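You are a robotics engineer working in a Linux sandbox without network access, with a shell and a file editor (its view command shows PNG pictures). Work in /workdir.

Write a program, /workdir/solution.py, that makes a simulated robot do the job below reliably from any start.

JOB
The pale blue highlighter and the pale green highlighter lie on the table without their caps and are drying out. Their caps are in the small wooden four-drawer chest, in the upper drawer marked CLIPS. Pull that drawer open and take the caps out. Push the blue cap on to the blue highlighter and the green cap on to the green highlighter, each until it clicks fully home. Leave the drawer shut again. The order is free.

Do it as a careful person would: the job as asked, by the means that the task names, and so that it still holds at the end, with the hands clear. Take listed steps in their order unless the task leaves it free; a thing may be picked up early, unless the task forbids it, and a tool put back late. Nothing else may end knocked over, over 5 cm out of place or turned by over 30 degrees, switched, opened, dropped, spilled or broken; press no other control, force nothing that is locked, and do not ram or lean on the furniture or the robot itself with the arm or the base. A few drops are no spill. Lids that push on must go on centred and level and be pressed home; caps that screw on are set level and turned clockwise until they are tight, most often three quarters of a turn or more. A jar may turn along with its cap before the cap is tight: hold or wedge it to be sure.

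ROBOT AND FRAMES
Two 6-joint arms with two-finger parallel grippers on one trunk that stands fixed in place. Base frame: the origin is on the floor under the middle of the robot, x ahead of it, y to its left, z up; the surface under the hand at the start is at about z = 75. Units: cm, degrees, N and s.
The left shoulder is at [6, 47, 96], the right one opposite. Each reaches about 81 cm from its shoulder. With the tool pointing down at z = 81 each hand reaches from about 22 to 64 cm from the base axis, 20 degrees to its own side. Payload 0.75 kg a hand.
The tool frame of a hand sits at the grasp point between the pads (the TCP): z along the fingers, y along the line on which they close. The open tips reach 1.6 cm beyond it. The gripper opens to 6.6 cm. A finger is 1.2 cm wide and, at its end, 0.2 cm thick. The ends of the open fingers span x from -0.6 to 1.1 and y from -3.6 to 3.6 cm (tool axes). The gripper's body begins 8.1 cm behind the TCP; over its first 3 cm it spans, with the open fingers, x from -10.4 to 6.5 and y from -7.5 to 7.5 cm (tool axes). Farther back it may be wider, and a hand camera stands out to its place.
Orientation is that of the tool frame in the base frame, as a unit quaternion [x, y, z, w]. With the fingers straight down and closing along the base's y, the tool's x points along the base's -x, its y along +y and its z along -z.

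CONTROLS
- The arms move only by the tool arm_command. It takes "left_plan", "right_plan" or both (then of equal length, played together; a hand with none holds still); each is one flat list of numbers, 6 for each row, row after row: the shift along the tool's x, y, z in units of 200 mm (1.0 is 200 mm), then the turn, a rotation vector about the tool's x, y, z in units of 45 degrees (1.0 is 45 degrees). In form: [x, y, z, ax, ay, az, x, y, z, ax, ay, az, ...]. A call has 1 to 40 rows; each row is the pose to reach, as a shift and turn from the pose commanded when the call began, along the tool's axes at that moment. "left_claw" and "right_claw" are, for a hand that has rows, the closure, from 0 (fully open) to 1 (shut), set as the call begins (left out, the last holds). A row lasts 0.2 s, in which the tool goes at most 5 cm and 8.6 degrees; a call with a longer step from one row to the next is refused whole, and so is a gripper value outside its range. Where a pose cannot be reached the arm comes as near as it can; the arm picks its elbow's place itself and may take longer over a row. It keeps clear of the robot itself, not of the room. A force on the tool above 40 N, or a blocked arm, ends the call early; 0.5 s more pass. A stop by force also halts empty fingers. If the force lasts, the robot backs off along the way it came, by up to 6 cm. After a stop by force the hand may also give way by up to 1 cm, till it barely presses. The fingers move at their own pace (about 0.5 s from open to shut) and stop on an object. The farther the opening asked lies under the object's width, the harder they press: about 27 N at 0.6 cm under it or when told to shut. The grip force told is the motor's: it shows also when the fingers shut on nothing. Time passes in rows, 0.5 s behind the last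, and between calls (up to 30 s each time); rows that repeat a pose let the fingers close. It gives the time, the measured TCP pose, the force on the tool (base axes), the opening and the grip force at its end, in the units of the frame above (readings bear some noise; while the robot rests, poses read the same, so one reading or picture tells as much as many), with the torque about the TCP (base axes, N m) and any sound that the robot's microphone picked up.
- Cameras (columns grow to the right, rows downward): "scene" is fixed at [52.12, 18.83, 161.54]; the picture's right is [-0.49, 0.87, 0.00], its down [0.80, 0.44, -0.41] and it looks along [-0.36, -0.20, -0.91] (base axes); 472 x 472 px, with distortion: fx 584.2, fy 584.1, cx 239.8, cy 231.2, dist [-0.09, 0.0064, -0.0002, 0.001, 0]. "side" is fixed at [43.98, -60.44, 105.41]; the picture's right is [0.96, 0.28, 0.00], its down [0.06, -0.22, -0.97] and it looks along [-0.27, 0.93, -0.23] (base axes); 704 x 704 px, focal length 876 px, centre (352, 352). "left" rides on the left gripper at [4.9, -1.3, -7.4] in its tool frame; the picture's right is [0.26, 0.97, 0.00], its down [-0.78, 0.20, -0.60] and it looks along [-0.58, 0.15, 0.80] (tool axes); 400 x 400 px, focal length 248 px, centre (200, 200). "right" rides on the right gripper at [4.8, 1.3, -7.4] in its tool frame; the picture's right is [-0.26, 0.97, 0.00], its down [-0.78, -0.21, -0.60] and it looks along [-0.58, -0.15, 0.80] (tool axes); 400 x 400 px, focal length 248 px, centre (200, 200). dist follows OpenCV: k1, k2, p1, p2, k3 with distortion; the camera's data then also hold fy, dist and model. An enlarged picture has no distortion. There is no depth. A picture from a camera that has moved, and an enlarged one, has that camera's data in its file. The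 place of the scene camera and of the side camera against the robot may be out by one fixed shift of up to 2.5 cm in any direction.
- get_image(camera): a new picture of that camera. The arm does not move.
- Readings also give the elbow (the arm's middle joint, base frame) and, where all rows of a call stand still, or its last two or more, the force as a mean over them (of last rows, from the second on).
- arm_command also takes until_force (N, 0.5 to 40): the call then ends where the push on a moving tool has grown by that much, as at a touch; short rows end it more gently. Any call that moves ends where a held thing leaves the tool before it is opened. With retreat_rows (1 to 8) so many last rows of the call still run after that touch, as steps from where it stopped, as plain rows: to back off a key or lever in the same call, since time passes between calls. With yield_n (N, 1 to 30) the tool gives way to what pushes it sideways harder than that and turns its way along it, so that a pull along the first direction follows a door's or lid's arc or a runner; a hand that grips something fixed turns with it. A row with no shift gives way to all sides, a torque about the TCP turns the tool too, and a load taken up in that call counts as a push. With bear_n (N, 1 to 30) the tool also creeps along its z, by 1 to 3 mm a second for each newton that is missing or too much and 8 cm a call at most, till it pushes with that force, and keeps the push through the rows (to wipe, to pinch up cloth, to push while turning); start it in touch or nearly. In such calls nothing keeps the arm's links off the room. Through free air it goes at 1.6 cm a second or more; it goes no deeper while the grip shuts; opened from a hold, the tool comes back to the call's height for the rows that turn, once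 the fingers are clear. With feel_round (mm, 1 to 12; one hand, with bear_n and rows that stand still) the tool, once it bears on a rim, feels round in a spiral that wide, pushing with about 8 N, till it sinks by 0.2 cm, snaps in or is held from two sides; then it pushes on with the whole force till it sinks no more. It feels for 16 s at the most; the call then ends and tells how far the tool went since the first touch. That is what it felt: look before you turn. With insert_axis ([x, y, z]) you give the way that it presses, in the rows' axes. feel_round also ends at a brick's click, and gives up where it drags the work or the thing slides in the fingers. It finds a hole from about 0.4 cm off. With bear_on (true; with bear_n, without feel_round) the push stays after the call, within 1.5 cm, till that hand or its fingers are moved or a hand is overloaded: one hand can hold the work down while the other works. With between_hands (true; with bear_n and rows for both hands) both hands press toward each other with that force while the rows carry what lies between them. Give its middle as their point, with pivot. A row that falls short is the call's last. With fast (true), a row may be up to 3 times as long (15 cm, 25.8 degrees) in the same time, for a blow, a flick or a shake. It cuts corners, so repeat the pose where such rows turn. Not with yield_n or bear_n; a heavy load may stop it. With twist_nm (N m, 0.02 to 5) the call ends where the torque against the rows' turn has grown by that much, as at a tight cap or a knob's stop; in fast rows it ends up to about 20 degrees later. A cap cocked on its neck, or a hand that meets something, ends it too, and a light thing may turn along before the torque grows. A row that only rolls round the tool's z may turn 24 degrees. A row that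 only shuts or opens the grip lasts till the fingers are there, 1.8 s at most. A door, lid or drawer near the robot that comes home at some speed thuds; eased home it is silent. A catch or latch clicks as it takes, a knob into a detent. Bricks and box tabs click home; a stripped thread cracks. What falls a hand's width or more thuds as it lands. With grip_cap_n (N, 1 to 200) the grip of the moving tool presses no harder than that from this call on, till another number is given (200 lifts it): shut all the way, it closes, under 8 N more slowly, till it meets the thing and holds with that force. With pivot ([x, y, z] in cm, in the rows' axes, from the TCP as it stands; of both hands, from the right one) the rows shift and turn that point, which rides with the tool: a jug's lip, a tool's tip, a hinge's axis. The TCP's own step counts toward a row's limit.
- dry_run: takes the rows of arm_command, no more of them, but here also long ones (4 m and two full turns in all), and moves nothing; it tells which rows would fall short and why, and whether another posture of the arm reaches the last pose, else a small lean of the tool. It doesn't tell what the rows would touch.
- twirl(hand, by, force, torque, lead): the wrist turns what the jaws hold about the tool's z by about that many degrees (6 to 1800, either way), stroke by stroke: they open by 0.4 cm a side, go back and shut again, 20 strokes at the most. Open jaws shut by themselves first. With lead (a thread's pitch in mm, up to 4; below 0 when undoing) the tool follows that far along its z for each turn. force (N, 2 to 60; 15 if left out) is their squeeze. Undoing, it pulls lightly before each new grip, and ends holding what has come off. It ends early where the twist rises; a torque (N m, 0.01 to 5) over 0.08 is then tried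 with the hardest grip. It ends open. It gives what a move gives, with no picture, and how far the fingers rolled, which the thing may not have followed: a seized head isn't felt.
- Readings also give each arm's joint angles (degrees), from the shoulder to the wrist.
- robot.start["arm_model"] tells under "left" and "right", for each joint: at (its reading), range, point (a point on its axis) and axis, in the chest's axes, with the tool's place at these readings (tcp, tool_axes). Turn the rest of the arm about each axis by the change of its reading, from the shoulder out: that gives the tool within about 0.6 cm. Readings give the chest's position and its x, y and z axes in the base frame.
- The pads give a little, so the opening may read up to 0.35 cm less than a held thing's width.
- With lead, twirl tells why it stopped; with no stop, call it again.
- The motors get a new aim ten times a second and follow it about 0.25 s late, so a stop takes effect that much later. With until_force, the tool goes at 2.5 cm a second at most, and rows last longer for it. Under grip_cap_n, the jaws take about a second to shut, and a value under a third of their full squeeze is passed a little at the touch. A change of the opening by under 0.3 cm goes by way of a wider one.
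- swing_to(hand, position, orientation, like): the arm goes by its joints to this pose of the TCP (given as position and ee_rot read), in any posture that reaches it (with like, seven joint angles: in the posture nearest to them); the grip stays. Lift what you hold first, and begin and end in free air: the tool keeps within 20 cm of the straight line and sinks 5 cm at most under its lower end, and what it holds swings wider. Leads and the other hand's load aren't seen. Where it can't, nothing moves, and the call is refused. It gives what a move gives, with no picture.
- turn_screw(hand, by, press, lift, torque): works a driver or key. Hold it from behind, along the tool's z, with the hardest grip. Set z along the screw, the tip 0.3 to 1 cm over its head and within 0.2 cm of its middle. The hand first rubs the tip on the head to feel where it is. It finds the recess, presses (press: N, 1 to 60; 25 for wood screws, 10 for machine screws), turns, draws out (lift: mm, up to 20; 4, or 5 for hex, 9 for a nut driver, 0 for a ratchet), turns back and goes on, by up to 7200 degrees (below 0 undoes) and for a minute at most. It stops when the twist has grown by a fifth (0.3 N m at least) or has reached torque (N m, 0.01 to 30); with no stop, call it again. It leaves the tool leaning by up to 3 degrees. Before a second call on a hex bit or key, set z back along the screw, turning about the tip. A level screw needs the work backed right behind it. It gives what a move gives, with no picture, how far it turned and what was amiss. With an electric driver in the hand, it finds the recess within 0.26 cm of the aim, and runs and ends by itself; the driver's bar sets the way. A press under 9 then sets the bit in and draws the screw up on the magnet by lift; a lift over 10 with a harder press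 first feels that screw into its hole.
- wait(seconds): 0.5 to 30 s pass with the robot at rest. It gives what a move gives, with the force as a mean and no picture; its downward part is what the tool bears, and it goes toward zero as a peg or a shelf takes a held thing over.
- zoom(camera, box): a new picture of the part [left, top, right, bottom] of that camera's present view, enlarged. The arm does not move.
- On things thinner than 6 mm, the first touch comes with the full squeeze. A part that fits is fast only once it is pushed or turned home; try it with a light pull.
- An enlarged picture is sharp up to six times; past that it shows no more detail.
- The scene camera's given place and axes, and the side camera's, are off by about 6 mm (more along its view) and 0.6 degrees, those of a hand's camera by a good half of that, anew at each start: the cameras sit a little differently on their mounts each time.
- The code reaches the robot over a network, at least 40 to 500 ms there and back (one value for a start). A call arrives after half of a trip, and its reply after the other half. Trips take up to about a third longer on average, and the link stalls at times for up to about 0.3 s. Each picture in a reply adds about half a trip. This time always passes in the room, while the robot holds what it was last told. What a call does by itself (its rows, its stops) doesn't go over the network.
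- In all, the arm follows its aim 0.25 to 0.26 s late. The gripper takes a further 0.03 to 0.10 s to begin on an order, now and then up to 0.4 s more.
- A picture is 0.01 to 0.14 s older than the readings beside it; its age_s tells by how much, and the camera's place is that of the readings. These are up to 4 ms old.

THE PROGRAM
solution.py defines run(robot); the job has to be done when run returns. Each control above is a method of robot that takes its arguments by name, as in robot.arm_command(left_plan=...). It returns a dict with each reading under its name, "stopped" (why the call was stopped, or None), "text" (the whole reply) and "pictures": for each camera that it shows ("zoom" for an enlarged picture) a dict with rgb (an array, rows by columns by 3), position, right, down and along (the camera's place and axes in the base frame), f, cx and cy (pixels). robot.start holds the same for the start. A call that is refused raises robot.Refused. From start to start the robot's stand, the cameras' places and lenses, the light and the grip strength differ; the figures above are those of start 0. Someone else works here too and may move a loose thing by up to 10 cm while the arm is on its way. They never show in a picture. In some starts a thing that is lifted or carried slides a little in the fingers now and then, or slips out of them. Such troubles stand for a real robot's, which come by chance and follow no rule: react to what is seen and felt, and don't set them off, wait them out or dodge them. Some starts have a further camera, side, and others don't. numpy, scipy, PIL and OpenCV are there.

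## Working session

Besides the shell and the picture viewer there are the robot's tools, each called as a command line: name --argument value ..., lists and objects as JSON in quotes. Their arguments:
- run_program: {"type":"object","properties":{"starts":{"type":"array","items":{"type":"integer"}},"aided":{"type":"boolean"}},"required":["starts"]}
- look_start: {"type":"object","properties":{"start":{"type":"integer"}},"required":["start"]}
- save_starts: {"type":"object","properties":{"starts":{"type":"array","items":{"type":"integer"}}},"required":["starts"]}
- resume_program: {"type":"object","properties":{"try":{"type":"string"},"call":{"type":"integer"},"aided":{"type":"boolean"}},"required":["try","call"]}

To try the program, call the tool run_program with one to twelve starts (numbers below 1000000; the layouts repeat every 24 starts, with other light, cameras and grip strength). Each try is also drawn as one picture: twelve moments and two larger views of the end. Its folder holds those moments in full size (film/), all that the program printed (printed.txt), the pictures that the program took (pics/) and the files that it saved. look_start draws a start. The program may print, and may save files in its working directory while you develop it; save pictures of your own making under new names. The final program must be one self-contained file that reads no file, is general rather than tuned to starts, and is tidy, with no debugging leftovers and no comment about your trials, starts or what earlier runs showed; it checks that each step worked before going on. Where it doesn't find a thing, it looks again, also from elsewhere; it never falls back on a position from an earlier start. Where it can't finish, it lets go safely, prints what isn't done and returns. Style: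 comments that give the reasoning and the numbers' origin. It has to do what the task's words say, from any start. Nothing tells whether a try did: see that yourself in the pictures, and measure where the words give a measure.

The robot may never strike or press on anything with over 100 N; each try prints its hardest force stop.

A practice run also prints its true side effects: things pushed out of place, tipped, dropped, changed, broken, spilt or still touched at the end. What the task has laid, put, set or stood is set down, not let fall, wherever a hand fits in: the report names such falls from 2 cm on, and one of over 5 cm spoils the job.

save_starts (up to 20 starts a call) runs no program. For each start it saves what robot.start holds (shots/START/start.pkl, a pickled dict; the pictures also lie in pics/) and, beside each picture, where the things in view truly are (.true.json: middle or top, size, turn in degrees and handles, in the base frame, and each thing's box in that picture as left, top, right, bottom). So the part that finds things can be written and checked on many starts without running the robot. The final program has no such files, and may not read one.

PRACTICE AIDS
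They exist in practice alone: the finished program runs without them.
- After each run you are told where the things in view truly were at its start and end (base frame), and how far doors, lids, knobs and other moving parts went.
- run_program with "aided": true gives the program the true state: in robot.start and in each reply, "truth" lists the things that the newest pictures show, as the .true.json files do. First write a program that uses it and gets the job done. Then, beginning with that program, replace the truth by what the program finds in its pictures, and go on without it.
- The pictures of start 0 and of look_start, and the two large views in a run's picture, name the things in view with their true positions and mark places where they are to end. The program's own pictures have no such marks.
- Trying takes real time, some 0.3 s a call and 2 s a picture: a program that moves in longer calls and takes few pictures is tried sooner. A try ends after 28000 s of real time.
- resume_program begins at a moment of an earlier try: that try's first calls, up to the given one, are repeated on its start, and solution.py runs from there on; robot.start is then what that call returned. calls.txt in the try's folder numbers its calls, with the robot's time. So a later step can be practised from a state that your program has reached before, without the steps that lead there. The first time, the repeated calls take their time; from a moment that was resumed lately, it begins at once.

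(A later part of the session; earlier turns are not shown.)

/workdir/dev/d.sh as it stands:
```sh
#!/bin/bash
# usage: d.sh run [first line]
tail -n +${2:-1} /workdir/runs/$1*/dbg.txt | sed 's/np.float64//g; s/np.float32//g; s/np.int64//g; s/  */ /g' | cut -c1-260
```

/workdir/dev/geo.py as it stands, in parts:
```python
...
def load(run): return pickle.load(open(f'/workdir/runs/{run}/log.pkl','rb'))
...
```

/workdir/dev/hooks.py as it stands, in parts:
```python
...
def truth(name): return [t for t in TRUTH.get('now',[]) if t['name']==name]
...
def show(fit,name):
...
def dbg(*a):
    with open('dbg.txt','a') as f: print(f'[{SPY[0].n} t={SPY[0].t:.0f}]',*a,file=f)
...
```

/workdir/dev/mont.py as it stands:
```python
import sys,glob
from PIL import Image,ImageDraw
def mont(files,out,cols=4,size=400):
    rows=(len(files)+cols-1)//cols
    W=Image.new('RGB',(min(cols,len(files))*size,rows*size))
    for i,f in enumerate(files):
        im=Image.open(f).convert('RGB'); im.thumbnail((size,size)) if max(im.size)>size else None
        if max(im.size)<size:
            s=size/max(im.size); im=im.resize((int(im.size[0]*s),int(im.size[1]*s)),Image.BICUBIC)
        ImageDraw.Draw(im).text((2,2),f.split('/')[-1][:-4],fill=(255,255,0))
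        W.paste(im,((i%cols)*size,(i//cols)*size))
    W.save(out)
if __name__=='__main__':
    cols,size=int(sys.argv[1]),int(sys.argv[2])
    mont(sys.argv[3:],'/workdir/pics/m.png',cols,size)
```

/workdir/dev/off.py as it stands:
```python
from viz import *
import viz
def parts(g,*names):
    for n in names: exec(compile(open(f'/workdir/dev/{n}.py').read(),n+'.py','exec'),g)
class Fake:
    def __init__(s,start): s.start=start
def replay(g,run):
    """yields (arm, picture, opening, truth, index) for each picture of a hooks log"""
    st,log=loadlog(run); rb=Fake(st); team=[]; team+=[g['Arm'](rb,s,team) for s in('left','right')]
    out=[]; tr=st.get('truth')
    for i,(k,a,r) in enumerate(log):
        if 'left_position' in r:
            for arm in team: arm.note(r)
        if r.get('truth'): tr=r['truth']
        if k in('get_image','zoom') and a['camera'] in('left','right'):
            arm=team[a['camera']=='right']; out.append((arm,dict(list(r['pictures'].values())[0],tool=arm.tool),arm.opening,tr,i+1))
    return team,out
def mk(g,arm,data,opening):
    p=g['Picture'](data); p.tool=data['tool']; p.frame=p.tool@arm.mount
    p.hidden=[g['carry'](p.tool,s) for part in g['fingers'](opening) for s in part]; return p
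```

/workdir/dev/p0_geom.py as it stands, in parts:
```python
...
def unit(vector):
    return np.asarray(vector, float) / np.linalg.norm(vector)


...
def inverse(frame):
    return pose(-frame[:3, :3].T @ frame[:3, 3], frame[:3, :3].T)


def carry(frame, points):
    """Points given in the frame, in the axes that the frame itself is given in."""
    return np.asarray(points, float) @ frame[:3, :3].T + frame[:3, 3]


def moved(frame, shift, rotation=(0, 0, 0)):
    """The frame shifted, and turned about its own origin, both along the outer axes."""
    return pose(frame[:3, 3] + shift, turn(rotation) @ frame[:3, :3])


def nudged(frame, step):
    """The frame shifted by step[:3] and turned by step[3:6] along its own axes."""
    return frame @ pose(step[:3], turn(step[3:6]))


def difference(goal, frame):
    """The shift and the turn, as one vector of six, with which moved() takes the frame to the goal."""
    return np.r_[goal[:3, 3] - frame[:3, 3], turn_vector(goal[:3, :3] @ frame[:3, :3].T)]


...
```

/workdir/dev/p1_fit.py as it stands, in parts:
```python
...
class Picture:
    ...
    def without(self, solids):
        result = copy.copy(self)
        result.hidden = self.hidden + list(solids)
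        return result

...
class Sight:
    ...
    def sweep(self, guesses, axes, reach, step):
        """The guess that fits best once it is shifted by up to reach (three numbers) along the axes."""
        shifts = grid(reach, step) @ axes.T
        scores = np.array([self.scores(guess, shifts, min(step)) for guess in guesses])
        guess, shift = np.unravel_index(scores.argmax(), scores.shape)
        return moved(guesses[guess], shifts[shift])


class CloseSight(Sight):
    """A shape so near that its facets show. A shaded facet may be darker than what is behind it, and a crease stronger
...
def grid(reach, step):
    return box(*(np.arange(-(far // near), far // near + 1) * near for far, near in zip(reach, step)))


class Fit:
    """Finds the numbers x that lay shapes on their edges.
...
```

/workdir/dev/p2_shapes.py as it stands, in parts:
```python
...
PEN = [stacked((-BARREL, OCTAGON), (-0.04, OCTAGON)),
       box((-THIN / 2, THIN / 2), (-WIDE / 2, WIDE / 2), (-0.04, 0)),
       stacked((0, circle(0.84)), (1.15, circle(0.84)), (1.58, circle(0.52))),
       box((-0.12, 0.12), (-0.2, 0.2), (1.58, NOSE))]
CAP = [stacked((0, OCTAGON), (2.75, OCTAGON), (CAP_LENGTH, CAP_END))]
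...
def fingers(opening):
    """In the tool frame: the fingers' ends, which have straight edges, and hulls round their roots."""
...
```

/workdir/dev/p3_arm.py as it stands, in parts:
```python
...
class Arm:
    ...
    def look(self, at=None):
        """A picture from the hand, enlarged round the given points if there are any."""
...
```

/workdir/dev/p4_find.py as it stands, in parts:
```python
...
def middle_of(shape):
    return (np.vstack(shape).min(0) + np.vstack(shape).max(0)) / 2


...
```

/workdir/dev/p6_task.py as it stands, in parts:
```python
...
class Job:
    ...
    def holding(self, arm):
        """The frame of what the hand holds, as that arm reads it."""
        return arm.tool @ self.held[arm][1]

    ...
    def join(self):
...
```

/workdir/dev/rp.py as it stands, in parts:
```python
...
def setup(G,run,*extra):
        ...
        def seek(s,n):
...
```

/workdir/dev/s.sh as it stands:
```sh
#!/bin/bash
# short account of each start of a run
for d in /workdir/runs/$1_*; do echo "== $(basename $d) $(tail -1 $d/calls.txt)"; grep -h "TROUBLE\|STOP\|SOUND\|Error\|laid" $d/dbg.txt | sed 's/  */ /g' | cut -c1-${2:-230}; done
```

run_program --starts '[0,1,3,4]' --aided true

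```text
start 0: the program ran to its end; ended at 525 s after 398 calls; force stops 0; side effects: highlighter green/cap tipped; highlighter green was pushed out of place; highlighter green is still touched; highlighter green/cap is still touched; picture: runs/020_start0/film.png
truly, at the start (base frame, cm): clips drawer middle [44.7, 15.7, 85.0], slid to 0.03 (shut 0.0, open 11.0); highlighter middle [33.0, -4.3, 75.6], turned -90.0 degrees; highlighter middle [43.0, -4.3, 75.6], turned -90.0 degrees; dial middle [46.0, 27.2, 94.8], turned to 0.0 degrees (shut 0.0, open 355.0); timer middle [46.0, 27.2, 91.7], turned -90.0 degrees; trinket dish middle [46.0, 16.8, 91.2], turned -90.0 degrees; tapes drawer middle [44.7, 27.9, 85.0], slid to 0.04 (shut 0.0, open 11.0); desk chest middle [46.0, 21.7, 82.5], turned -90.0 degrees; erasers drawer middle [44.8, 27.8, 77.8], slid to 0.0 (shut 0.0, open 11.0); badges drawer middle [44.8, 15.6, 77.8], slid to 0.0 (shut 0.0, open 11.0); zebra bookmark middle [58.3, -7.1, 76.5], turned -90.0 degrees; wrapped craft mat middle [58.1, -18.9, 75.1], turned -91.0 degrees; bird bookmark middle [60.2, -1.5, 76.5], turned -90.0 degrees; glitter pen middle [61.8, -14.2, 75.6], turned 180.0 degrees; wrapped notebook middle [62.4, -5.1, 75.8], turned -90.0 degrees; bear sticky note pack middle [57.6, -28.0, 75.2], turned -90.0 degrees
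truly, at the end (base frame, cm): clips drawer middle [34.2, 15.4, 85.0], slid to 10.6 (shut 0.0, open 11.0); highlighter middle [33.9, 3.8, 75.7], turned 0.0 degrees; highlighter middle [31.7, -8.6, 83.6], turned -82.0 degrees; highlighter cap middle [29.2, 0.7, 92.4], turned 91.0 degrees; highlighter cap middle [33.9, 9.2, 75.7], turned 0.0 degrees; trinket dish middle [45.9, 16.6, 91.2], turned -89.0 degrees; badges drawer middle [44.8, 15.5, 77.8], slid to 0.0 (shut 0.0, open 11.0); zebra bookmark middle [58.3, -7.1, 76.5], turned -90.0 degrees; desk chest middle [45.9, 21.6, 82.5], turned -89.0 degrees; wrapped craft mat middle [58.1, -18.9, 75.1], turned -91.0 degrees; dial middle [45.8, 27.1, 94.8], turned to 0.0 degrees (shut 0.0, open 355.0); timer middle [45.8, 27.1, 91.7], turned -89.0 degrees; bird bookmark middle [60.2, -1.5, 76.5], turned -90.0 degrees; tapes drawer middle [44.6, 27.7, 85.0], slid to 0.04 (shut 0.0, open 11.0); glitter pen middle [61.8, -14.2, 75.6], turned 180.0 degrees; wrapped notebook middle [62.4, -5.1, 75.8], turned -90.0 degrees
truly, parts that move: clips drawer slides from 0 (shut) to 110 (open) mm: 0.3 at the start, -0 to 110 on the way, 106 at the end; dial turns from 0 (shut) to 355 (open) degrees: 0 at the start, 0 to 0 on the way, 0 at the end; tapes drawer slides from 0 (shut) to 110 (open) mm: 0.4 at the start, 0.4 to 0.4 on the way, 0.4 at the end; erasers drawer slides from 0 (shut) to 110 (open) mm: 0 at the start, 0 to 0 on the way, 0 at the end; badges drawer slides from 0 (shut) to 110 (open) mm: 0 at the start, 0 to 0 on the way, 0 at the end
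Trying again, since it is no longer where it was seen.
Trying again, since the left camera does not find the pen in the right hand.
Trying again, since the left camera does not find the pen in the right hand.
Trying again, since the cap does not click home.
Trying again, since the left camera does not find the pen in the right hand.
Trying again, since the left camera does not find the pen in the right hand.
Trying again, since the left camera does not find the pen in the right hand.
Trying again, since the left camera does not find the pen in the right hand.
Trying again, since the left camera does not find the pen in the right hand.

start 1: the program ran to its end; ended at 218 s after 170 calls; force stops 0; side effects: highlighter blue/cap tipped; highlighter blue was pushed out of place; highlighter blue is still touched; highlighter blue/cap is still touched; picture: runs/020_start1/film.png
truly, at the start (base frame, cm): clips drawer middle [39.8, 10.6, 85.0], slid to 0.03 (shut 0.0, open 11.0); highlighter middle [28.0, -9.4, 75.6], turned -90.0 degrees; highlighter middle [38.0, -9.4, 75.6], turned -90.0 degrees; dial middle [41.0, 22.2, 94.8], turned to 0.0 degrees (shut 0.0, open 355.0); timer middle [41.0, 22.2, 91.7], turned -90.0 degrees; tapes drawer middle [39.8, 22.8, 85.0], slid to 0.04 (shut 0.0, open 11.0); trinket dish middle [41.0, 11.7, 91.2], turned -90.0 degrees; desk chest middle [41.0, 16.7, 82.5], turned -90.0 degrees; erasers drawer middle [39.8, 22.8, 77.8], slid to 0.0 (shut 0.0, open 11.0); badges drawer middle [39.8, 10.6, 77.8], slid to 0.0 (shut 0.0, open 11.0); tape dispenser middle [61.0, 16.5, 78.6], turned -4.0 degrees; zebra bookmark middle [53.3, -12.2, 76.5], turned -90.0 degrees; rubber stamp middle [50.0, 49.0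, 78.9], turned -90.0 degrees; bird bookmark middle [55.2, -6.6, 76.5], turned -90.0 degrees; wrapped craft mat middle [53.1, -23.9, 75.1], turned -91.0 degrees; wrapped notebook middle [57.4, -10.1, 75.8], turned -90.0 degrees
truly, at the end (base frame, cm): clips drawer middle [28.9, 10.0, 85.0], slid to 10.84 (shut 0.0, open 11.0); highlighter middle [27.4, -17.7, 84.9], turned -87.0 degrees; highlighter middle [38.0, -9.4, 75.6], turned -90.0 degrees; highlighter cap middle [27.5, -7.6, 95.1], turned 79.0 degrees; highlighter cap middle [30.1, 6.0, 85.0], turned -89.0 degrees; trinket dish middle [40.9, 11.5, 91.2], turned -88.0 degrees; badges drawer middle [39.7, 10.3, 77.8], slid to 0.07 (shut 0.0, open 11.0); zebra bookmark middle [53.3, -12.2, 76.5], turned -90.0 degrees; wrapped craft mat middle [53.1, -23.9, 75.1], turned -91.0 degrees; desk chest middle [40.8, 16.5, 82.5], turned -88.0 degrees; glitter pen middle [56.8, -19.2, 75.6], turned 180.0 degrees; bear sticky note pack middle [52.6, -33.0, 75.2], turned -90.0 degrees; bird bookmark middle [55.2, -6.6, 76.5], turned -90.0 degrees; dial middle [40.6, 21.9, 94.8], turned to 0.0 degrees (shut 0.0, open 355.0); timer middle [40.6, 21.9, 91.7], turned -89.0 degrees; wrapped notebook middle [57.4, -10.1, 75.8], turned -90.0 degrees
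truly, parts that move: clips drawer slides from 0 (shut) to 110 (open) mm: 0.3 at the start, -0 to 110 on the way, 108.4 at the end; dial turns from 0 (shut) to 355 (open) degrees: 0 at the start, 0 to 0 on the way, 0 at the end; tapes drawer slides from 0 (shut) to 110 (open) mm: 0.4 at the start, 0.3 to 0.4 on the way, 0.3 at the end; erasers drawer slides from 0 (shut) to 110 (open) mm: 0 at the start, 0 to 0 on the way, 0 at the end; badges drawer slides from 0 (shut) to 110 (open) mm: 0 at the start, 0 to 0.7 on the way, 0.7 at the end
Trying again, since the left camera does not find the pen in the right hand.
Trying again, since the left camera does not find the pen in the right hand.
Trying again, since the left camera does not find the pen in the right hand.
Trying again, since the left camera does not find the pen in the right hand.
Trying again, since the left camera does not find the pen in the right hand.

start 3: the program ran to its end; ended at 388 s after 294 calls; force stops 0; side effects: none; picture: runs/020_start3/film.png
truly, at the start (base frame, cm): clips drawer middle [44.8, 5.6, 85.0], slid to 0.03 (shut 0.0, open 11.0); highlighter middle [33.0, -14.4, 75.6], turned -90.0 degrees; highlighter middle [43.0, -14.4, 75.6], turned -90.0 degrees; dial middle [46.0, 17.2, 94.8], turned to 0.0 degrees (shut 0.0, open 355.0); timer middle [46.0, 17.2, 91.7], turned -90.0 degrees; trinket dish middle [46.0, 6.7, 91.2], turned -90.0 degrees; tapes drawer middle [44.7, 17.8, 85.0], slid to 0.04 (shut 0.0, open 11.0); desk chest middle [46.0, 11.7, 82.5], turned -90.0 degrees; erasers drawer middle [44.8, 17.8, 77.8], slid to 0.0 (shut 0.0, open 11.0); badges drawer middle [44.8, 5.6, 77.8], slid to 0.0 (shut 0.0, open 11.0); zebra bookmark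 middle [58.3, -17.2, 76.5], turned -90.0 degrees; bird bookmark middle [60.2, -11.6, 76.5], turned -90.0 degrees; wrapped craft mat middle [58.1, -28.9, 75.1], turned -91.0 degrees; glitter pen middle [61.8, -24.2, 75.6], turned 180.0 degrees; wrapped notebook middle [62.4, -15.1, 75.8], turned -90.0 degrees; pencil middle [64.2, -23.2, 75.4], turned -180.0 degrees
truly, at the end (base frame, cm): clips drawer middle [44.8, 5.5, 85.0], slid to 0.0 (shut 0.0, open 11.0); highlighter middle [33.2, -14.1, 75.6], turned -1.0 degrees; highlighter middle [44.8, -19.1, 75.6], turned 0.0 degrees; trinket dish middle [45.9, 6.7, 91.2], turned -90.0 degrees; timer middle [45.9, 17.2, 91.7], turned -90.0 degrees; dial middle [45.9, 17.2, 94.8], turned to 0.0 degrees (shut 0.0, open 355.0); desk chest middle [45.9, 11.6, 82.5], turned -90.0 degrees; tapes drawer middle [44.7, 17.7, 85.0], slid to 0.04 (shut 0.0, open 11.0); badges drawer middle [44.8, 5.5, 77.8], slid to 0.02 (shut 0.0, open 11.0); highlighter cap middle [44.8, -13.7, 75.6], turned 1.0 degrees; highlighter cap middle [33.3, -8.7, 75.6], turned 0.0 degrees; erasers drawer middle [44.7, 17.7, 77.8], slid to 0.01 (shut 0.0, open 11.0); zebra bookmark middle [58.3, -17.2, 76.5], turned -90.0 degrees; bird bookmark middle [60.2, -11.6, 76.5], turned -90.0 degrees; wrapped craft mat middle [58.1, -28.9, 75.1], turned -91.0 degrees; wrapped notebook middle [62.4, -15.1, 75.8], turned -90.0 degrees
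truly, parts that move: clips drawer slides from 0 (shut) to 110 (open) mm: 0.3 at the start, -0 to 108.2 on the way, 0 at the end; dial turns from 0 (shut) to 355 (open) degrees: 0 at the start, 0 to 0 on the way, 0 at the end; tapes drawer slides from 0 (shut) to 110 (open) mm: 0.4 at the start, 0.4 to 0.5 on the way, 0.4 at the end; erasers drawer slides from 0 (shut) to 110 (open) mm: 0 at the start, 0 to 0.2 on the way, 0.1 at the end; badges drawer slides from 0 (shut) to 110 (open) mm: 0 at the start, 0 to 0.2 on the way, 0.2 at the end
Trying again, since it is no longer where it was seen.

start 4: the program ran to its end; ended at 124 s after 109 calls; force stops 0; side effects: highlighter blue/cap tipped; picture: runs/020_start4/film.png
truly, at the start (base frame, cm): clips drawer middle [44.8, 10.6, 85.0], slid to 0.03 (shut 0.0, open 11.0); highlighter middle [33.0, -9.4, 75.6], turned -90.0 degrees; highlighter middle [43.0, -9.4, 75.6], turned -90.0 degrees; dial middle [46.0, 22.2, 94.8], turned to 0.0 degrees (shut 0.0, open 355.0); timer middle [46.0, 22.2, 91.7], turned -90.0 degrees; trinket dish middle [46.0, 11.7, 91.2], turned -90.0 degrees; tapes drawer middle [44.8, 22.8, 85.0], slid to 0.04 (shut 0.0, open 11.0); desk chest middle [46.0, 16.7, 82.5], turned -90.0 degrees; zebra bookmark middle [58.3, -12.2, 76.5], turned -90.0 degrees; wrapped craft mat middle [58.1, -23.9, 75.1], turned -91.0 degrees; erasers drawer middle [44.8, 22.8, 77.8], slid to 0.0 (shut 0.0, open 11.0); bird bookmark middle [60.2, -6.6, 76.5], turned -90.0 degrees; glitter pen middle [61.8, -19.2, 75.6], turned 180.0 degrees; wrapped notebook middle [62.4, -10.1, 75.8], turned -90.0 degrees; badges drawer middle [44.8, 10.6, 77.8], slid to 0.0 (shut 0.0, open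 11.0); pencil middle [64.2, -18.2, 75.4], turned -180.0 degrees
truly, at the end (base frame, cm): clips drawer middle [33.9, 11.2, 85.0], slid to 10.62 (shut 0.0, open 11.0); highlighter middle [33.0, -9.4, 75.6], turned -166.0 degrees; highlighter middle [43.0, -9.4, 75.6], turned -90.0 degrees; highlighter cap middle [34.9, 7.0, 85.0], turned -93.0 degrees; trinket dish middle [45.7, 11.9, 91.2], turned -92.0 degrees; dial middle [46.0, 22.4, 94.8], turned to 0.0 degrees (shut 0.0, open 355.0); timer middle [46.0, 22.4, 91.7], turned -92.0 degrees; tapes drawer middle [44.8, 23.1, 85.0], slid to 0.03 (shut 0.0, open 11.0); desk chest middle [45.8, 16.9, 82.5], turned -92.0 degrees; highlighter cap middle [31.0, -21.5, 75.6], turned 96.0 degrees; badges drawer middle [44.5, 10.9, 77.8], slid to 0.04 (shut 0.0, open 11.0); erasers drawer middle [44.9, 23.1, 77.8], slid to 0.0 (shut 0.0, open 11.0); zebra bookmark middle [58.3, -12.2, 76.5], turned -90.0 degrees; bird bookmark middle [60.2, -6.6, 76.5], turned -90.0 degrees; wrapped craft mat middle [58.1, -23.9, 75.1], turned -91.0 degrees; wrapped notebook middle [62.4, -10.1, 75.8], turned -90.0 degrees
truly, parts that move: clips drawer slides from 0 (shut) to 110 (open) mm: 0.3 at the start, -0 to 107 on the way, 106.2 at the end; dial turns from 0 (shut) to 355 (open) degrees: 0 at the start, 0 to 0 on the way, 0 at the end; tapes drawer slides from 0 (shut) to 110 (open) mm: 0.4 at the start, 0.3 to 0.4 on the way, 0.3 at the end; erasers drawer slides from 0 (shut) to 110 (open) mm: 0 at the start, 0 to 0 on the way, 0 at the end; badges drawer slides from 0 (shut) to 110 (open) mm: 0 at the start, 0 to 0.4 on the way, 0.4 at the end
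Trying again, since it slipped out of the left hand.
Trying again, since there is no room for the fingers.
Trying again, since there is no room for the fingers.
Trying again, since there is no room for the fingers.
Trying again, since there is no room for the fingers.
```

```bash
cd /workdir && dev/s.sh 020 200; grep -h greet runs/020*/dbg.txt | sed 's/  */ /g' | cut -c1-110; dev/d.sh 020_start4 | sed -n '/shut/,$p' | cut -c1-200 | grep -v "miss\|track" | head -20; tail -n +88 runs/020_start4/calls.txt | head -8
```

```text
== 020_start0 398 524.5 s zoom
[85 t=103] TROUBLE it is no longer where it was seen [[33.7, 3.8, 75.6, -83.0, 90], [43.0, -4.3, 75.6, -90.0, 90], [35.4, 15.2, 93.7, -105.0, 19], [35.1, 11.3, 85.0, -89.0, 0]]
[120 t=154] TROUBLE the left camera does not find the pen in the right hand [[34.3, -6.0, 87.3, -80.0, 55], [43.0, -4.3, 75.6, -90.0, 90], [32.1, 3.5, 95.5, 63.0, 56], [35.1, 11.3, 85.0, -89.0, 0]]
[136 t=177] TROUBLE the left camera does not find the pen in the right hand [[31.3, -12.1, 87.7, -91.0, 56], [43.0, -4.3, 75.6, -90.0, 90], [30.7, -2.2, 96.0, 52.0, 57], [35.1, 11.3, 85.0, -89.0, 0]]
[191 t=254] TROUBLE the cap does not click home [[28.7, -12.2, 86.9, -93.0, 53], [43.0, -4.3, 75.6, -90.0, 90], [28.7, -3.0, 88.8, 55.0, 54], [35.1, 11.3, 85.0, -89.0, 0]]
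[250 t=320] SOUND heard snap
[273 t=359] laid [ 0.37 -1.26 0.12]
[334 t=436] TROUBLE the left camera does not find the pen in the right hand [[33.9, 3.8, 75.7, 0.0, 90], [31.7, -11.7, 83.8, -82.0, 55], [29.4, -2.4, 92.8, 91.0, 54], [33.9, 9.2, 75.7, 0.0, 90]]
[350 t=458] TROUBLE the left camera does not find the pen in the right hand [[33.9, 3.8, 75.7, 0.0, 90], [32.0, -8.5, 83.9, -82.0, 55], [29.5, 0.9, 92.5, 90.0, 55], [33.9, 9.2, 75.7, 0.0, 90]]
[366 t=480] TROUBLE the left camera does not find the pen in the right hand [[33.9, 3.8, 75.7, 0.0, 90], [31.6, -8.6, 83.5, -81.0, 54], [29.0, 0.7, 92.3, 90.0, 54], [33.9, 9.2, 75.7, 0.0, 90]]
[382 t=502] TROUBLE the left camera does not find the pen in the right hand [[33.9, 3.8, 75.7, 0.0, 90], [31.8, -8.2, 84.0, -82.0, 54], [29.3, 1.1, 92.7, 90.0, 54], [33.9, 9.2, 75.7, 0.0, 90]]
[398 t=524] TROUBLE the left camera does not find the pen in the right hand [[33.9, 3.8, 75.7, 0.0, 90], [31.7, -8.6, 83.6, -82.0, 54], [29.2, 0.7, 92.4, 91.0, 54], [33.9, 9.2, 75.7, 0.0, 90]]
== 020_start1 170 217.8 s zoom
[106 t=130] TROUBLE the left camera does not find the pen in the right hand [[27.4, -18.0, 84.9, -87.0, 58], [38.0, -9.4, 75.6, -90.0, 90], [27.5, -7.4, 93.8, 77.0, 60], [30.1, 6.0, 85.0, -89.0, 0]]
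[122 t=153] TROUBLE the left camera does not find the pen in the right hand [[27.8, -17.9, 89.1, -89.0, 57], [38.0, -9.4, 75.6, -90.0, 90], [27.8, -7.7, 99.1, 79.0, 54], [30.1, 6.0, 85.0, -89.0, 0]]
[138 t=174] TROUBLE the left camera does not find the pen in the right hand [[27.2, -17.9, 84.7, -88.0, 56], [38.0, -9.4, 75.6, -90.0, 90], [27.5, -7.5, 94.6, 80.0, 55], [30.1, 6.0, 85.0, -89.0, 0]]
[154 t=196] TROUBLE the left camera does not find the pen in the right hand [[27.7, -17.7, 87.4, -89.0, 55], [38.0, -9.4, 75.6, -90.0, 90], [27.9, -7.5, 97.4, 80.0, 53], [30.1, 6.0, 85.0, -89.0, 0]]
[170 t=218] TROUBLE the left camera does not find the pen in the right hand [[27.4, -17.7, 84.9, -87.0, 55], [38.0, -9.4, 75.6, -90.0, 90], [27.5, -7.6, 95.1, 79.0, 52], [30.1, 6.0, 85.0, -89.0, 0]]
== 020_start3 294 387.6 s get_image
[133 t=164] SOUND heard snap
[155 t=201] laid [0.93 0.49 0.42]
[187 t=241] TROUBLE it is no longer where it was seen [[33.2, -14.1, 75.6, -1.0, 90], [44.7, -19.3, 75.6, -19.0, 90], [35.4, 1.3, 93.7, -92.0, 13], [33.3, -8.7, 75.6, 0.0, 90]]
[251 t=322] SOUND heard snap
[274 t=359] laid [0.55 0.51 0.74]
[289 t=382] SOUND heard thud
== 020_start4 109 123.5 s get_image
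[73 t=86] STOP stopped in row 2 (left hand): the held thing left the tool; the commanded pose is now the measured one
[73 t=86] SOUND heard thud, thud
[73 t=86] TROUBLE it slipped out of the left hand [[33.0, -9.4, 75.6, -166.0, 90], [43.0, -9.4, 75.6, -90.0, 90], [34.9, 7.0, 85.0, -93.0, 0], [31.0, -23.1, 76.1, -80.0, 75]]
[82 t=94] TROUBLE there is no room for the fingers [[33.0, -9.4, 75.6, -166.0, 90], [43.0, -9.4, 75.6, -90.0, 90], [34.9, 7.0, 85.0, -93.0, 0], [31.0, -21.5, 75.6, 96.0, 90]]
[91 t=104] TROUBLE there is no room for the fingers [[33.0, -9.4, 75.6, -166.0, 90], [43.0, -9.4, 75.6, -90.0, 90], [34.9, 7.0, 85.0, -93.0, 0], [31.0, -21.5, 75.6, 96.0, 90]]
[100 t=114] TROUBLE there is no room for the fingers [[33.0, -9.4, 75.6, -166.0, 90], [43.0, -9.4, 75.6, -90.0, 90], [34.9, 7.0, 85.0, -93.0, 0], [31.0, -21.5, 75.6, 96.0, 90]]
[109 t=123] TROUBLE there is no room for the fingers [[33.0, -9.4, 75.6, -166.0, 90], [43.0, -9.4, 75.6, -90.0, 90], [34.9, 7.0, 85.0, -93.0, 0], [31.0, -21.5, 75.6, 96.0, 90]]
[120 t=154] greet [ 0.84 -1.64 -4.41 1.36 3.82 2.77] [0.4 0.45] [408 489] [0.06 0.01 0.11 0.17 0.3 0.26]
[136 t=177] greet [ 0.59 -1.87 -4.1 1.61 2.69 2.64] [0.34 0.55] [378 503] [0.07 0.01 0.12 0.15 0.34 0.2 ]
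[152 t=200] greet [ 0.31 -1.87 -5.27 -1.97 -0.74 1.7 ] [0.54 0.37] [416 411] [0.09 0.01 0.14 0.13 0.36 0.26]
[207 t=272] greet [ 0.23 -0.16 -0.73 0.14 0.55 1.69] [0.68 0.34] [453 404] [0.05 0.01 0.09 0.14 0.24 0.19]
[334 t=436] greet [ 0.47 -1.19 -5.21 -1.05 -2.61 1.43] [0.49 0.4 ] [448 372] [0.09 0.01 0.13 0.15 0.33 0.27]
[350 t=458] greet [ 0.41 -0.35 -2.5 2. 0.31 1. ] [0.56 0.31] [516 405] [0.07 0.01 0.11 0.12 0.39 0.24]
[366 t=480] greet [ 0.42 -0.32 -2.67 3.44 0.57 0.84] [0.57 0.31] [529 381] [0.08 0.01 0.11 0.13 0.31 0.23]
[382 t=502] greet [ 0.39 -0.49 -2.93 -0.31 -1.04 0.56] [0.54 0.34] [496 373] [0.09 0.01 0.13 0.14 0.31 0.26]
[398 t=524] greet [ 0.39 -0.25 -2.45 1.6 0.63 1.59] [0.55 0.33] [515 381] [0.08 0.01 0.12 0.13 0.42 0.21]
[106 t=130] greet [-0.72 -0.9 -1.77 -0.48 3.51 3.99] [0.62 0.21] [435 459] [0.04 0.01 0.08 0.18 0.28 0.22]
[122 t=153] greet [-1.1 -0.91 -2.77 1.14 4.1 2.37] [0.57 0.22] [399 478] [0.06 0.02 0.09 0.18 0.31 0.24]
[138 t=174] greet [-1.17 -1.32 -3.52 -0.97 3.2 3.46] [0.65 0.14] [401 444] [0.07 0.02 0.11 0.21 0.39 0.28]
[154 t=196] greet [-1.35 -1.41 -4.51 1.83 5.5 1.66] [0.61 0.25] [369 444] [0.09 0.02 0.13 0.17 0.39 0.29]
[170 t=218] greet [-1.34 -1.2 -3.56 -0.42 2.88 3.71] [0.57 0.21] [395 452] [0.06 0.02 0.1 0.19 0.37 0.25]
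[105 t=132] greet [ 0.44 -0.62 0.03 -0.16 -1.58 1.25] [0.74 0.33] [503 312] [0.04 0.01 0.07 0.13 0.3 0.2 ]
[222 t=288] greet [ 0.37 -0.7 0.11 -2.38 -1.66 1.51] [0.71 0.4 ] [513 314] [0.03 0.01 0.07 0.14 0.43 0.18]
[66 t=73] shut 1.47
[71 t=82] table right 4 False [43.78 -8.63 76.14] [-0. 1. 0.01] 0.98 54 -0.15
[71 t=82] table right 4 False [33.83 -8.62 75.74] [0. 1. 0.01] 1.0 50 0.05
[71 t=82] grip (180, 60, 0) 3.4 1.17
[73 t=86] STOP stopped in row 2 (left hand): the held thing left the tool; the commanded pose is now the measured one
[73 t=86] SOUND heard thud, thud
[73 t=86] TROUBLE it slipped out of the left hand [[33.0, -9.4, 75.6, -166.0, 90], [43.0, -9.4, 75.6, -90.0, 90], [34.9, 7.0, 85.0, -93.0, 0], [31.0, -23.1, 76.1, -80.0, 75]]
[77 t=90] chest [39.46 17.64 75.58 4.04 -3.11 -4.11] 10.3 [0.84 0. 0.94 0.5 1. ] 0.85
[78 t=90] cap [ 7.54 -4.17 10.06] [-0.04 -0.04 1. ] 0.89 -0.13
[82 t=94] table right 4 False [43.77 -8.62 76.11] [0. 1. 0.01] 0.98 54 -0.12
[82 t=94] table right 4 False [33.81 -8.66 75.74] [0. 1. 0.01] 0.98 50 0.02
[82 t=94] table right 1 True [ 31.85 -20.62 75.62] [-0.52 0.86 0. ] 1.0 20 0.02
[82 t=94] TROUBLE there is no room for the fingers [[33.0, -9.4, 75.6, -166.0, 90], [43.0, -9.4, 75.6, -90.0, 90], [34.9, 7.0, 85.0, -93.0, 0], [31.0, -21.5, 75.6, 96.0, 90]]
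[86 t=100] chest [39.47 17.71 75.72 4.52 -3.5 -3.99] 10.2 [0.95 0. 1. 0.4 1. ] 0.94
[87 t=100] cap [ 7.55 -4.27 9.98] [-0.05 -0.05 1. ] 0.8 -0.13
[91 t=104] table right 4 False [43.75 -8.62 76.04] [0. 1. 0.01] 0.98 54 -0.11
[91 t=104] table right 4 False [33.8 -8.62 75.76] [0. 1. 0.01] 1.0 51 0.02
[91 t=104] table right 1 True [ 31.84 -20.58 75.62] [-0.52 0.85 0. ] 1.0 20 0.01
[91 t=104] TROUBLE there is no room for the fingers [[33.0, -9.4, 75.6, -166.0, 90], [43.0, -9.4, 75.6, -90.0, 90], [34.9, 7.0, 85.0, -93.0, 0], [31.0, -21.5, 75.6, 96.0, 90]]
[95 t=110] chest [39.48 17.74 75.74 4.52 -3.51 -4.1 ] 10.18 [0.95 0. 1. 0.8 1. ] 0.95
88 101.9 s arm_command
89 103.0 s arm_command
90 104.0 s wait
91 104.1 s get_image
92 108.1 s arm_command
93 109.1 s arm_command
94 110.2 s wait
95 110.2 s get_image
```

```bash
cd /workdir && python3 dev/mont.py 4 360 $(ls runs/020_start0/dbg/*greet.jpg | head -2) $(ls runs/020_start1/dbg/*greet.jpg | head -2) $(ls runs/020_start3/dbg/*greet.jpg | head -4)
```

```text
(no output)
```

View /workdir/pics/m.png

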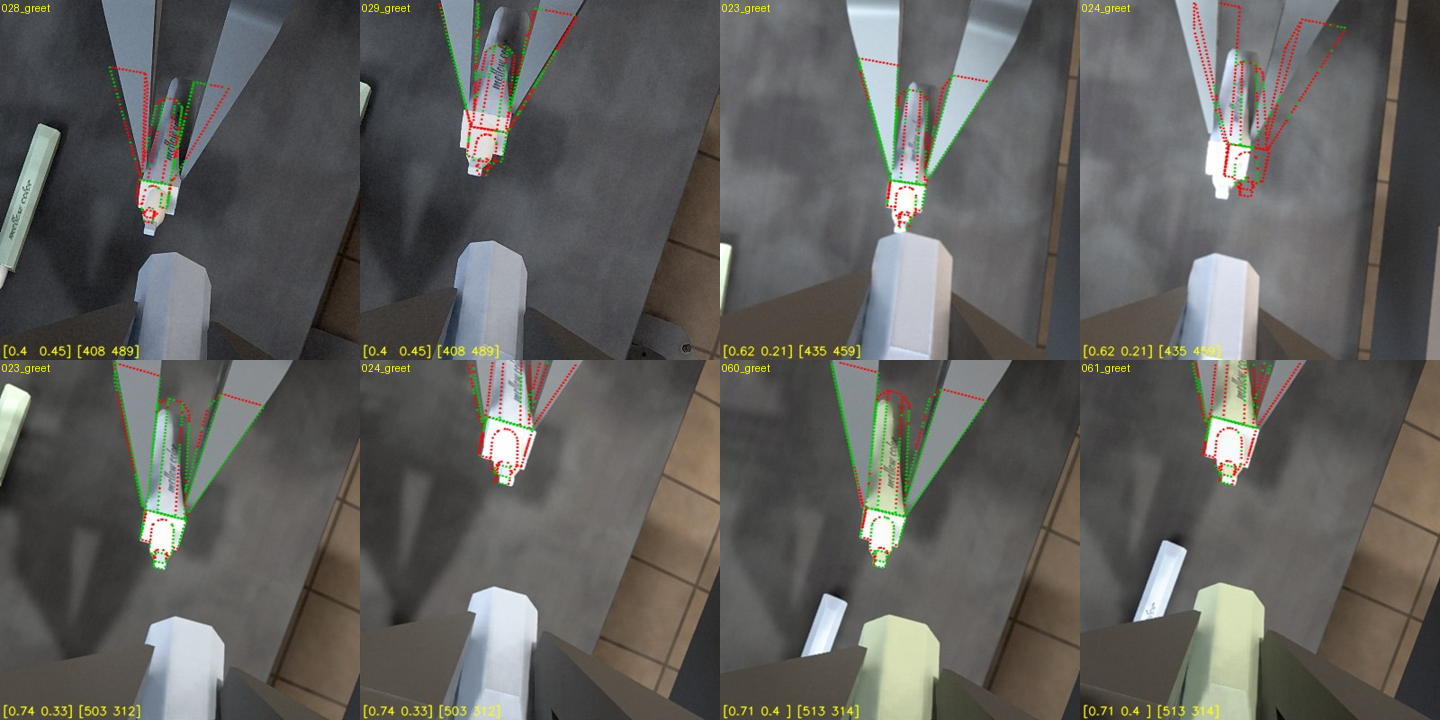

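```bash
cd /workdir/dev && cat > t23.py <<'EOF'
from rp import *
import re,time,glob
G=globals()
def method(j,picture):
    left,right=j.team
    pen=j.holding(right)
    ends,roots=[[carry(inverse(j.held[right][1]),s) for s in part] for part in fingers(right.opening)]
    sight=CloseSight(picture,PEN+ends)
    ray=unit(pen[:3,3]-picture.frame[:3,3])
    axes=np.column_stack([unit(np.cross(picture.frame[:3,1],ray)),np.cross(ray,unit(np.cross(picture.frame[:3,1],ray))),ray])
    g=sight.sweep([pen],axes,(4,4,3),(0.2,0.2,1.5))
    ray=unit(g[:3,3]-picture.frame[:3,3])
    axes=np.column_stack([unit(np.cross(picture.frame[:3,1],ray)),np.cross(ray,unit(np.cross(picture.frame[:3,1],ray))),ray])
    g=moved(g,ray*((pen-g)[:3,3]@ray))
    gs=[nudged(g,(0,0,0,*r)) for r in grid((6,6,4),(3,3,4))]
    g=sight.sweep(gs,axes,(0.45,0.45,4),(0.09,0.09,0.5))
    sight=CloseSight(picture.without([carry(g,r) for r in roots]),PEN+ends)
    fit=Fit([sight],lambda x:[nudged(g,x)],[0.5,0.5,0.5,3,3,3],(6,4,3,3))
    return fit
for rn in sys.argv[1:]:
    j,rb,log=setup(G,rn)
    for l in open(f'/workdir/runs/{rn}/dbg.txt'):
        m=re.match(r'\[(\d+) t=\d+\] greet',l)
        if not m: continue
        n=int(m[1]); ns=[i+1 for i in range(n) if log[i][0]=='zoom'][-2:]; out=[]
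        for k in ns:
            rb.seek(k); p=j.left.look().without([carry(j.holding(j.left),CAP[0])])
            t0=time.time(); fit=method(j,p); show(fit,f'g{rn[-1]}_{k}')
            P=[t for t in truth('highlighter') if t['centre'][2]>78]; C=[t for t in truth('highlighter cap') if t['tilt']>20 and t['centre'][2]>78]
            d=np.linalg.norm(carry(fit.frames[0],middle_of(PEN))-carry(j.holding(j.left),middle_of(CAP)))
            e=d-np.linalg.norm(np.array(P[0]['centre'])-C[0]['centre']) if P and C else np.nan
            out.append(f'{difference(fit.frames[0],j.holding(j.right)).round(1)} sh {fit.share[0]:.2f} err {e:5.2f}')
        print(rn[-1],n,' | '.join(' '.join(o.split()) for o in out),round(time.time()-t0,1))
EOF
python3 t23.py 020_start0 020_start1 020_start3
```

```text
0 120 [ 0.4 0.3 0.3 -2. 4.5 0.3] sh 0.89 err 0.19 | [ 0.9 0.3 0.1 -3.5 4.5 0.8] sh 0.88 err 0.27 4.5
0 136 [ 0.3 0.1 0.4 -0.1 5. -0.3] sh 0.89 err -0.21 | [ 0.8 0.2 0.3 -0.4 5. 0.2] sh 0.87 err -0.05 5.0
0 152 [ 0.3 0.2 0. -0.4 4.9 0. ] sh 0.91 err -0.10 | [ 0.8 0.2 -0. -1.6 5.3 0.7] sh 0.81 err -0.08 4.9
0 207 [ 0.3 0.1 -0.1 -1.2 5.2 0. ] sh 0.87 err 0.15 | [ 0.7 0.1 -0.2 -2.4 5.6 0.6] sh 0.82 err 0.25 4.7
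0 334 [ 0.3 0.4 -0.4 -1.6 4.5 0.2] sh 0.90 err 0.07 | [ 0.8 0.5 -0.3 -2.3 4.6 0.8] sh 0.90 err -0.01 5.0
0 350 [ 0.4 0.4 -0.5 -0.4 5.1 0.6] sh 0.84 err 0.23 | [ 0.8 0.4 -0.7 -1.3 4.9 1.2] sh 0.81 err 0.33 5.1
0 366 [ 0.3 0.4 -0.5 -1. 5. 0.6] sh 0.87 err 0.13 | [ 0.8 0.5 -0.5 -2.7 4.9 1.1] sh 0.85 err 0.21 4.9
0 382 [ 0.3 0.3 -0.6 -1.3 5. 0.6] sh 0.85 err 0.22 | [ 0.8 0.1 -1.4 1.7 4. 1.1] sh 0.70 err 1.17 5.0
0 398 [ 0.3 0.4 -0.6 -1.4 5. 0.7] sh 0.84 err 0.25 | [ 0.8 0.5 -0.5 -2.1 5.2 1.3] sh 0.86 err 0.16 5.3
1 106 [-0.7 -0.9 -1.7 -0.3 6.2 2.4] sh 0.71 err 1.02 | [ 0. -0.6 -1.4 -3.9 6.3 3. ] sh 0.74 err 0.61 4.2
1 122 [-1. -0.3 -1.5 1.5 6.2 1.1] sh 0.68 err 0.02 | [-0.4 -0.7 -2.1 -3.8 2.7 3.4] sh 0.64 err 0.63 4.4
1 138 [-1. -0.8 -2.3 -4.1 2.7 3.7] sh 0.70 err 0.99 | [-0.3 -0.8 -2.1 -2.9 6.6 2.7] sh 0.64 err 0.81 4.0
1 154 [-1.1 -0.8 -2.7 -3.2 2.8 2.8] sh 0.72 err 1.11 | [-0.5 -0.9 -2.8 -3.1 5.8 1.9] sh 0.66 err 1.34 4.1
1 170 [-1.1 -0.5 -1.8 -4.2 3. 3.4] sh 0.66 err 0.27 | [-0.5 -1. -3.1 -0.5 5.4 2.1] sh 0.62 err 1.58 3.9
3 105 [ 0.5 -0.5 0.3 -4.1 -2.6 1.4] sh 0.73 err -0.09 | [ 0.3 -0.5 0.2 -0. -1.6 1.1] sh 0.80 err 0.11 3.7
3 222 [ 0.4 -0.4 0.6 -0.3 -1.1 0.8] sh 0.83 err -0.12 | [ 0.3 -0.5 0.5 1.5 -0.4 0.8] sh 0.75 err 0.06 3.9
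```

```bash
cd /workdir/dev && python3 t23.py 020_start1 >/dev/null; cd /workdir; python3 dev/mont.py 3 500 /tmp/rp/dbg/00[135]*
```

```text
(no output)
```

View /workdir/pics/m.png

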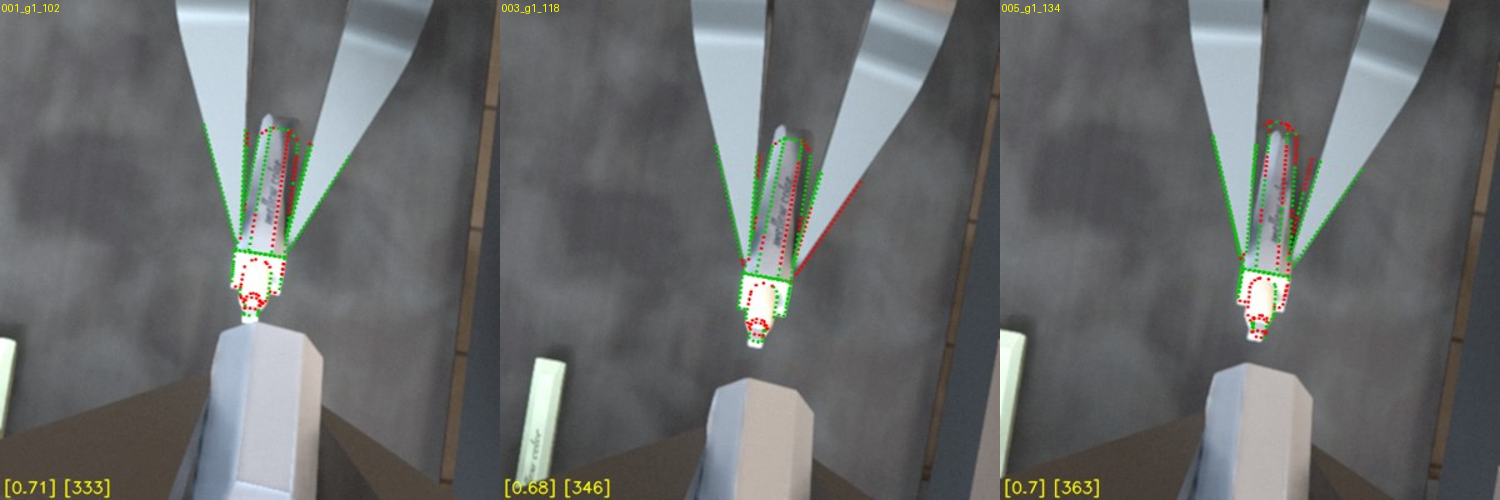

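```bash
cd /workdir/dev && python3 - <<'EOF'
s=open('t23.py').read()
a=s.index("    gs=[nudged"); b=s.index("for rn in")
s=s[:a]+'''    gs=[nudged(g,(0,0,0,*r)) for r in grid((6,6,0),(3,3,4))]
    g=sight.sweep(gs,axes,(0.45,0.45,4),(0.09,0.09,0.5))
    sights=[CloseSight(picture.without([carry(g,r) for r in roots+ends]),PEN),CloseSight(picture.without([carry(g,r) for r in roots+PEN]),ends)]
    fits=[Fit(sights,lambda x:[nudged(g,x[:6]),nudged(g,x[:6]+x[6:])],[1,1,1,4,4,4]+[0.1]*3+[2]*3,(9,6,4,3,3),np.r_[d*ray@g[:3,:3],np.zeros(9)]) for d in(-1,0,1)]
    return max(fits,key=lambda f:f.share@f.seen/f.seen.sum())
'''+s[b:]
s=s.replace("sh {fit.share[0]:.2f}","sh {fit.share}")
open('t23.py','w').write(s)
EOF
python3 t23.py 020_start0 020_start1 020_start3
```

```text
0 120 [ 0.4 0.3 0.3 -0.1 1.5 1.7] sh [0.71 0.92] err 0.24 | [0.9 0.3 0. 5.3 2. 2.5] sh [0.62 0.9 ] err 0.41 1.6
0 136 [0.3 0.1 0.2 2.2 1.3 1.4] sh [0.65 1. ] err 0.00 | [0.8 0.1 0.1 4.8 1.2 1.9] sh [0.65 0.89] err 0.11 1.6
0 152 [ 0.3 0.2 -0.1 5.3 1.7 1.4] sh [0.64 0.99] err 0.10 | [ 0.8 0.2 -0.2 5.2 3.3 0.5] sh [0.65 0.89] err 0.06 1.5
0 207 [0.3 0.1 0. 1. 1. 1.6] sh [0.65 1. ] err 0.03 | [ 0.7 0.1 -0.2 4.9 1.4 2. ] sh [0.64 0.87] err 0.27 1.6
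0 334 [ 0.3 0.5 -0.4 7.3 4.2 -0.3] sh [0.71 0.98] err 0.18 | [ 0.8 0.4 -0.4 4. 4.1 0.5] sh [0.78 0.98] err 0.16 1.7
0 350 [ 0.4 0.4 -0.5 6. 2.3 1.8] sh [0.66 0.99] err 0.29 | [ 0.8 0.5 -0.4 2.2 3.9 0.4] sh [0.75 0.98] err 0.03 1.6
0 366 [ 0.3 0.4 -0.6 1.9 0.5 1.7] sh [0.67 0.96] err 0.26 | [ 0.8 0.5 -0.5 2.9 2.9 1.3] sh [0.72 0.9 ] err 0.22 1.7
0 382 [ 0.3 0.4 -0.5 2.3 0.8 1.5] sh [0.7 0.92] err 0.22 | [ 0.8 0.6 -0.2 -0.4 3.7 -0.1] sh [0.87 0.98] err -0.04 1.7
0 398 [ 0.3 0.4 -0.5 4.6 2.1 1.7] sh [0.69 0.99] err 0.26 | [ 0.8 0.5 -0.5 4.2 2. 2.3] sh [0.58 0.92] err 0.19 1.8
1 106 [-0.7 -0.7 -1.4 -0.2 3.9 3.9] sh [0.61 0.97] err 0.69 | [ 0.1 -0.5 -1.2 -1.1 3.6 4.4] sh [0.61 0.92] err 0.32 1.4
1 122 [-1. -0.4 -1.6 -0.5 3.3 2.6] sh [0.63 0.99] err 0.09 | [-0.3 -0.3 -1.5 0.7 3.1 3.8] sh [0.59 0.97] err -0.05 1.5
1 138 [-1. -0.7 -2.2 -1.2 3. 4.4] sh [0.59 0.98] err 0.88 | [-0.3 -0.4 -1.5 -0.1 3.7 5.2] sh [0.52 0.98] err 0.19 1.4
1 154 [-1.1 -0.7 -2.6 -1.3 3. 4.1] sh [0.59 0.94] err 1.03 | [-0.5 -0.6 -2.2 -0.8 4. 3.8] sh [0.51 0.98] err 0.78 1.4
1 170 [-1.2 -0.9 -2.8 -1.1 3. 4.6] sh [0.57 0.97] err 1.32 | [-0.5 -1. -3.1 -2. 3. 5.4] sh [0.51 0.95] err 1.61 1.5
3 105 [ 0.4 -0.3 0.7 -2.3 -2.2 1.3] sh [0.67 0.99] err -0.45 | [ 0.3 -0.3 0.6 1.8 -0.8 1.2] sh [0.78 0.96] err -0.32 1.6
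3 222 [ 0.4 -0.3 0.9 0.9 -0.2 1. ] sh [0.81 0.98] err -0.46 | [ 0.3 -0.4 0.7 1.8 -0.3 0.8] sh [0.73 0.96] err -0.13 1.5
```

```bash
cd /workdir && dev/d.sh 020_start4 | sed -n '/grip (0/,/shut/p' | cut -c1-120; python3 - <<'EOF'
import pickle,numpy as np
st,log=pickle.load(open('/workdir/runs/020_start4/log.pkl','rb'))
for i in range(62,75):
    k,a,r=log[i]
    caps=[(t['centre'],t['tilt']) for t in r.get('truth',[]) if t['name']=='highlighter cap']
    print(i+1,k,[x for x in a if 'plan' in x],r.get('time'),r.get('left_position'),r.get('left_opening'),r.get('left_grasp_force'),r.get('heard'),caps)
EOF
python3 dev/mont.py 4 360 runs/020_start4/dbg/01[0-3]*track.jpg
```

```text
[52 t=57] grip (0, 20, -18) 3.4 0.65
[56 t=62] track [35.57 10.74 84.51] 0.85 183 0.13
[56 t=62] miss [ 0.02 -0.33 -9.52 0.04 0.02 -0.62]
[59 t=66] track [35.3 10.54 84.54] 0.83 198 0.15
[59 t=66] miss [-0.32 -0.21 -5.1 -0.15 0.27 -0.16]
[62 t=68] track [35.13 10.41 84.53] 0.76 253 0.17
[62 t=68] miss [-0.34 -0.23 -2.55 -0.06 0.37 1.38]
[65 t=71] track [35.04 10.28 84.54] 0.74 258 0.2
[65 t=71] miss [-0.14 -0.1 0.1 0.66 0.03 1.46]
[66 t=73] shut 1.47
63 arm_command ['left_plan'] 69.9 [34.64, 10.63, 86.04] 3.41 0.0 None [([35.0, 11.0, 85.0], 0), ([34.9, 7.0, 85.0], 0)]
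64 wait [] 71.0 [34.61, 10.65, 86.0] 3.41 0.0 None [([35.0, 11.0, 85.0], 0), ([34.9, 7.0, 85.0], 0)]
65 zoom [] None None None None None [([35.0, 11.0, 85.0], 0), ([34.9, 7.0, 85.0], 0)]
66 arm_command ['left_plan'] 73.0 [34.58, 10.7, 85.92] 1.47 20.8 None [([35.1, 10.8, 85.3], 19), ([34.9, 7.0, 85.0], 0)]
67 arm_command ['left_plan'] 75.4 [34.38, 10.4, 93.83] 1.47 20.6 None [([34.8, 10.5, 93.2], 19), ([34.9, 7.0, 85.0], 0)]
68 arm_command ['right_plan'] 79.5 [34.33, 10.3, 94.02] 1.47 20.6 None [([34.7, 10.4, 93.4], 19), ([34.9, 7.0, 85.0], 0)]
69 arm_command ['right_plan'] 80.4 [34.34, 10.28, 94.06] 1.47 20.4 None [([34.8, 10.3, 93.4], 19), ([34.9, 7.0, 85.0], 0)]
70 wait [] 81.5 [34.37, 10.28, 94.15] 1.47 21.3 None [([34.8, 10.3, 93.4], 19), ([34.9, 7.0, 85.0], 0)]
71 get_image [] None None None None None [([34.8, 10.3, 93.4], 19), ([34.9, 7.0, 85.0], 0)]
72 arm_command ['right_plan'] 85.4 [34.4, 10.26, 94.26] 1.47 21.1 None [([34.8, 10.3, 93.6], 19), ([34.9, 7.0, 85.0], 0)]
73 arm_command ['right_plan'] 86.3 [34.39, 10.28, 94.26] 0.0 16.3 thud, thud [([34.9, 7.0, 85.0], 0), ([31.0, -23.1, 76.1], 75)]
74 arm_command ['left_plan'] 87.9 [30.48, 14.16, 97.3] 6.6 0.0 None [([34.9, 7.0, 85.0], 0), ([31.0, -21.5, 75.6], 90)]
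75 arm_command ['left_plan'] 88.9 [30.24, 14.12, 97.47] 6.6 0.1 None [([34.9, 7.0, 85.0], 0), ([31.0, -21.5, 75.6], 90)]
```

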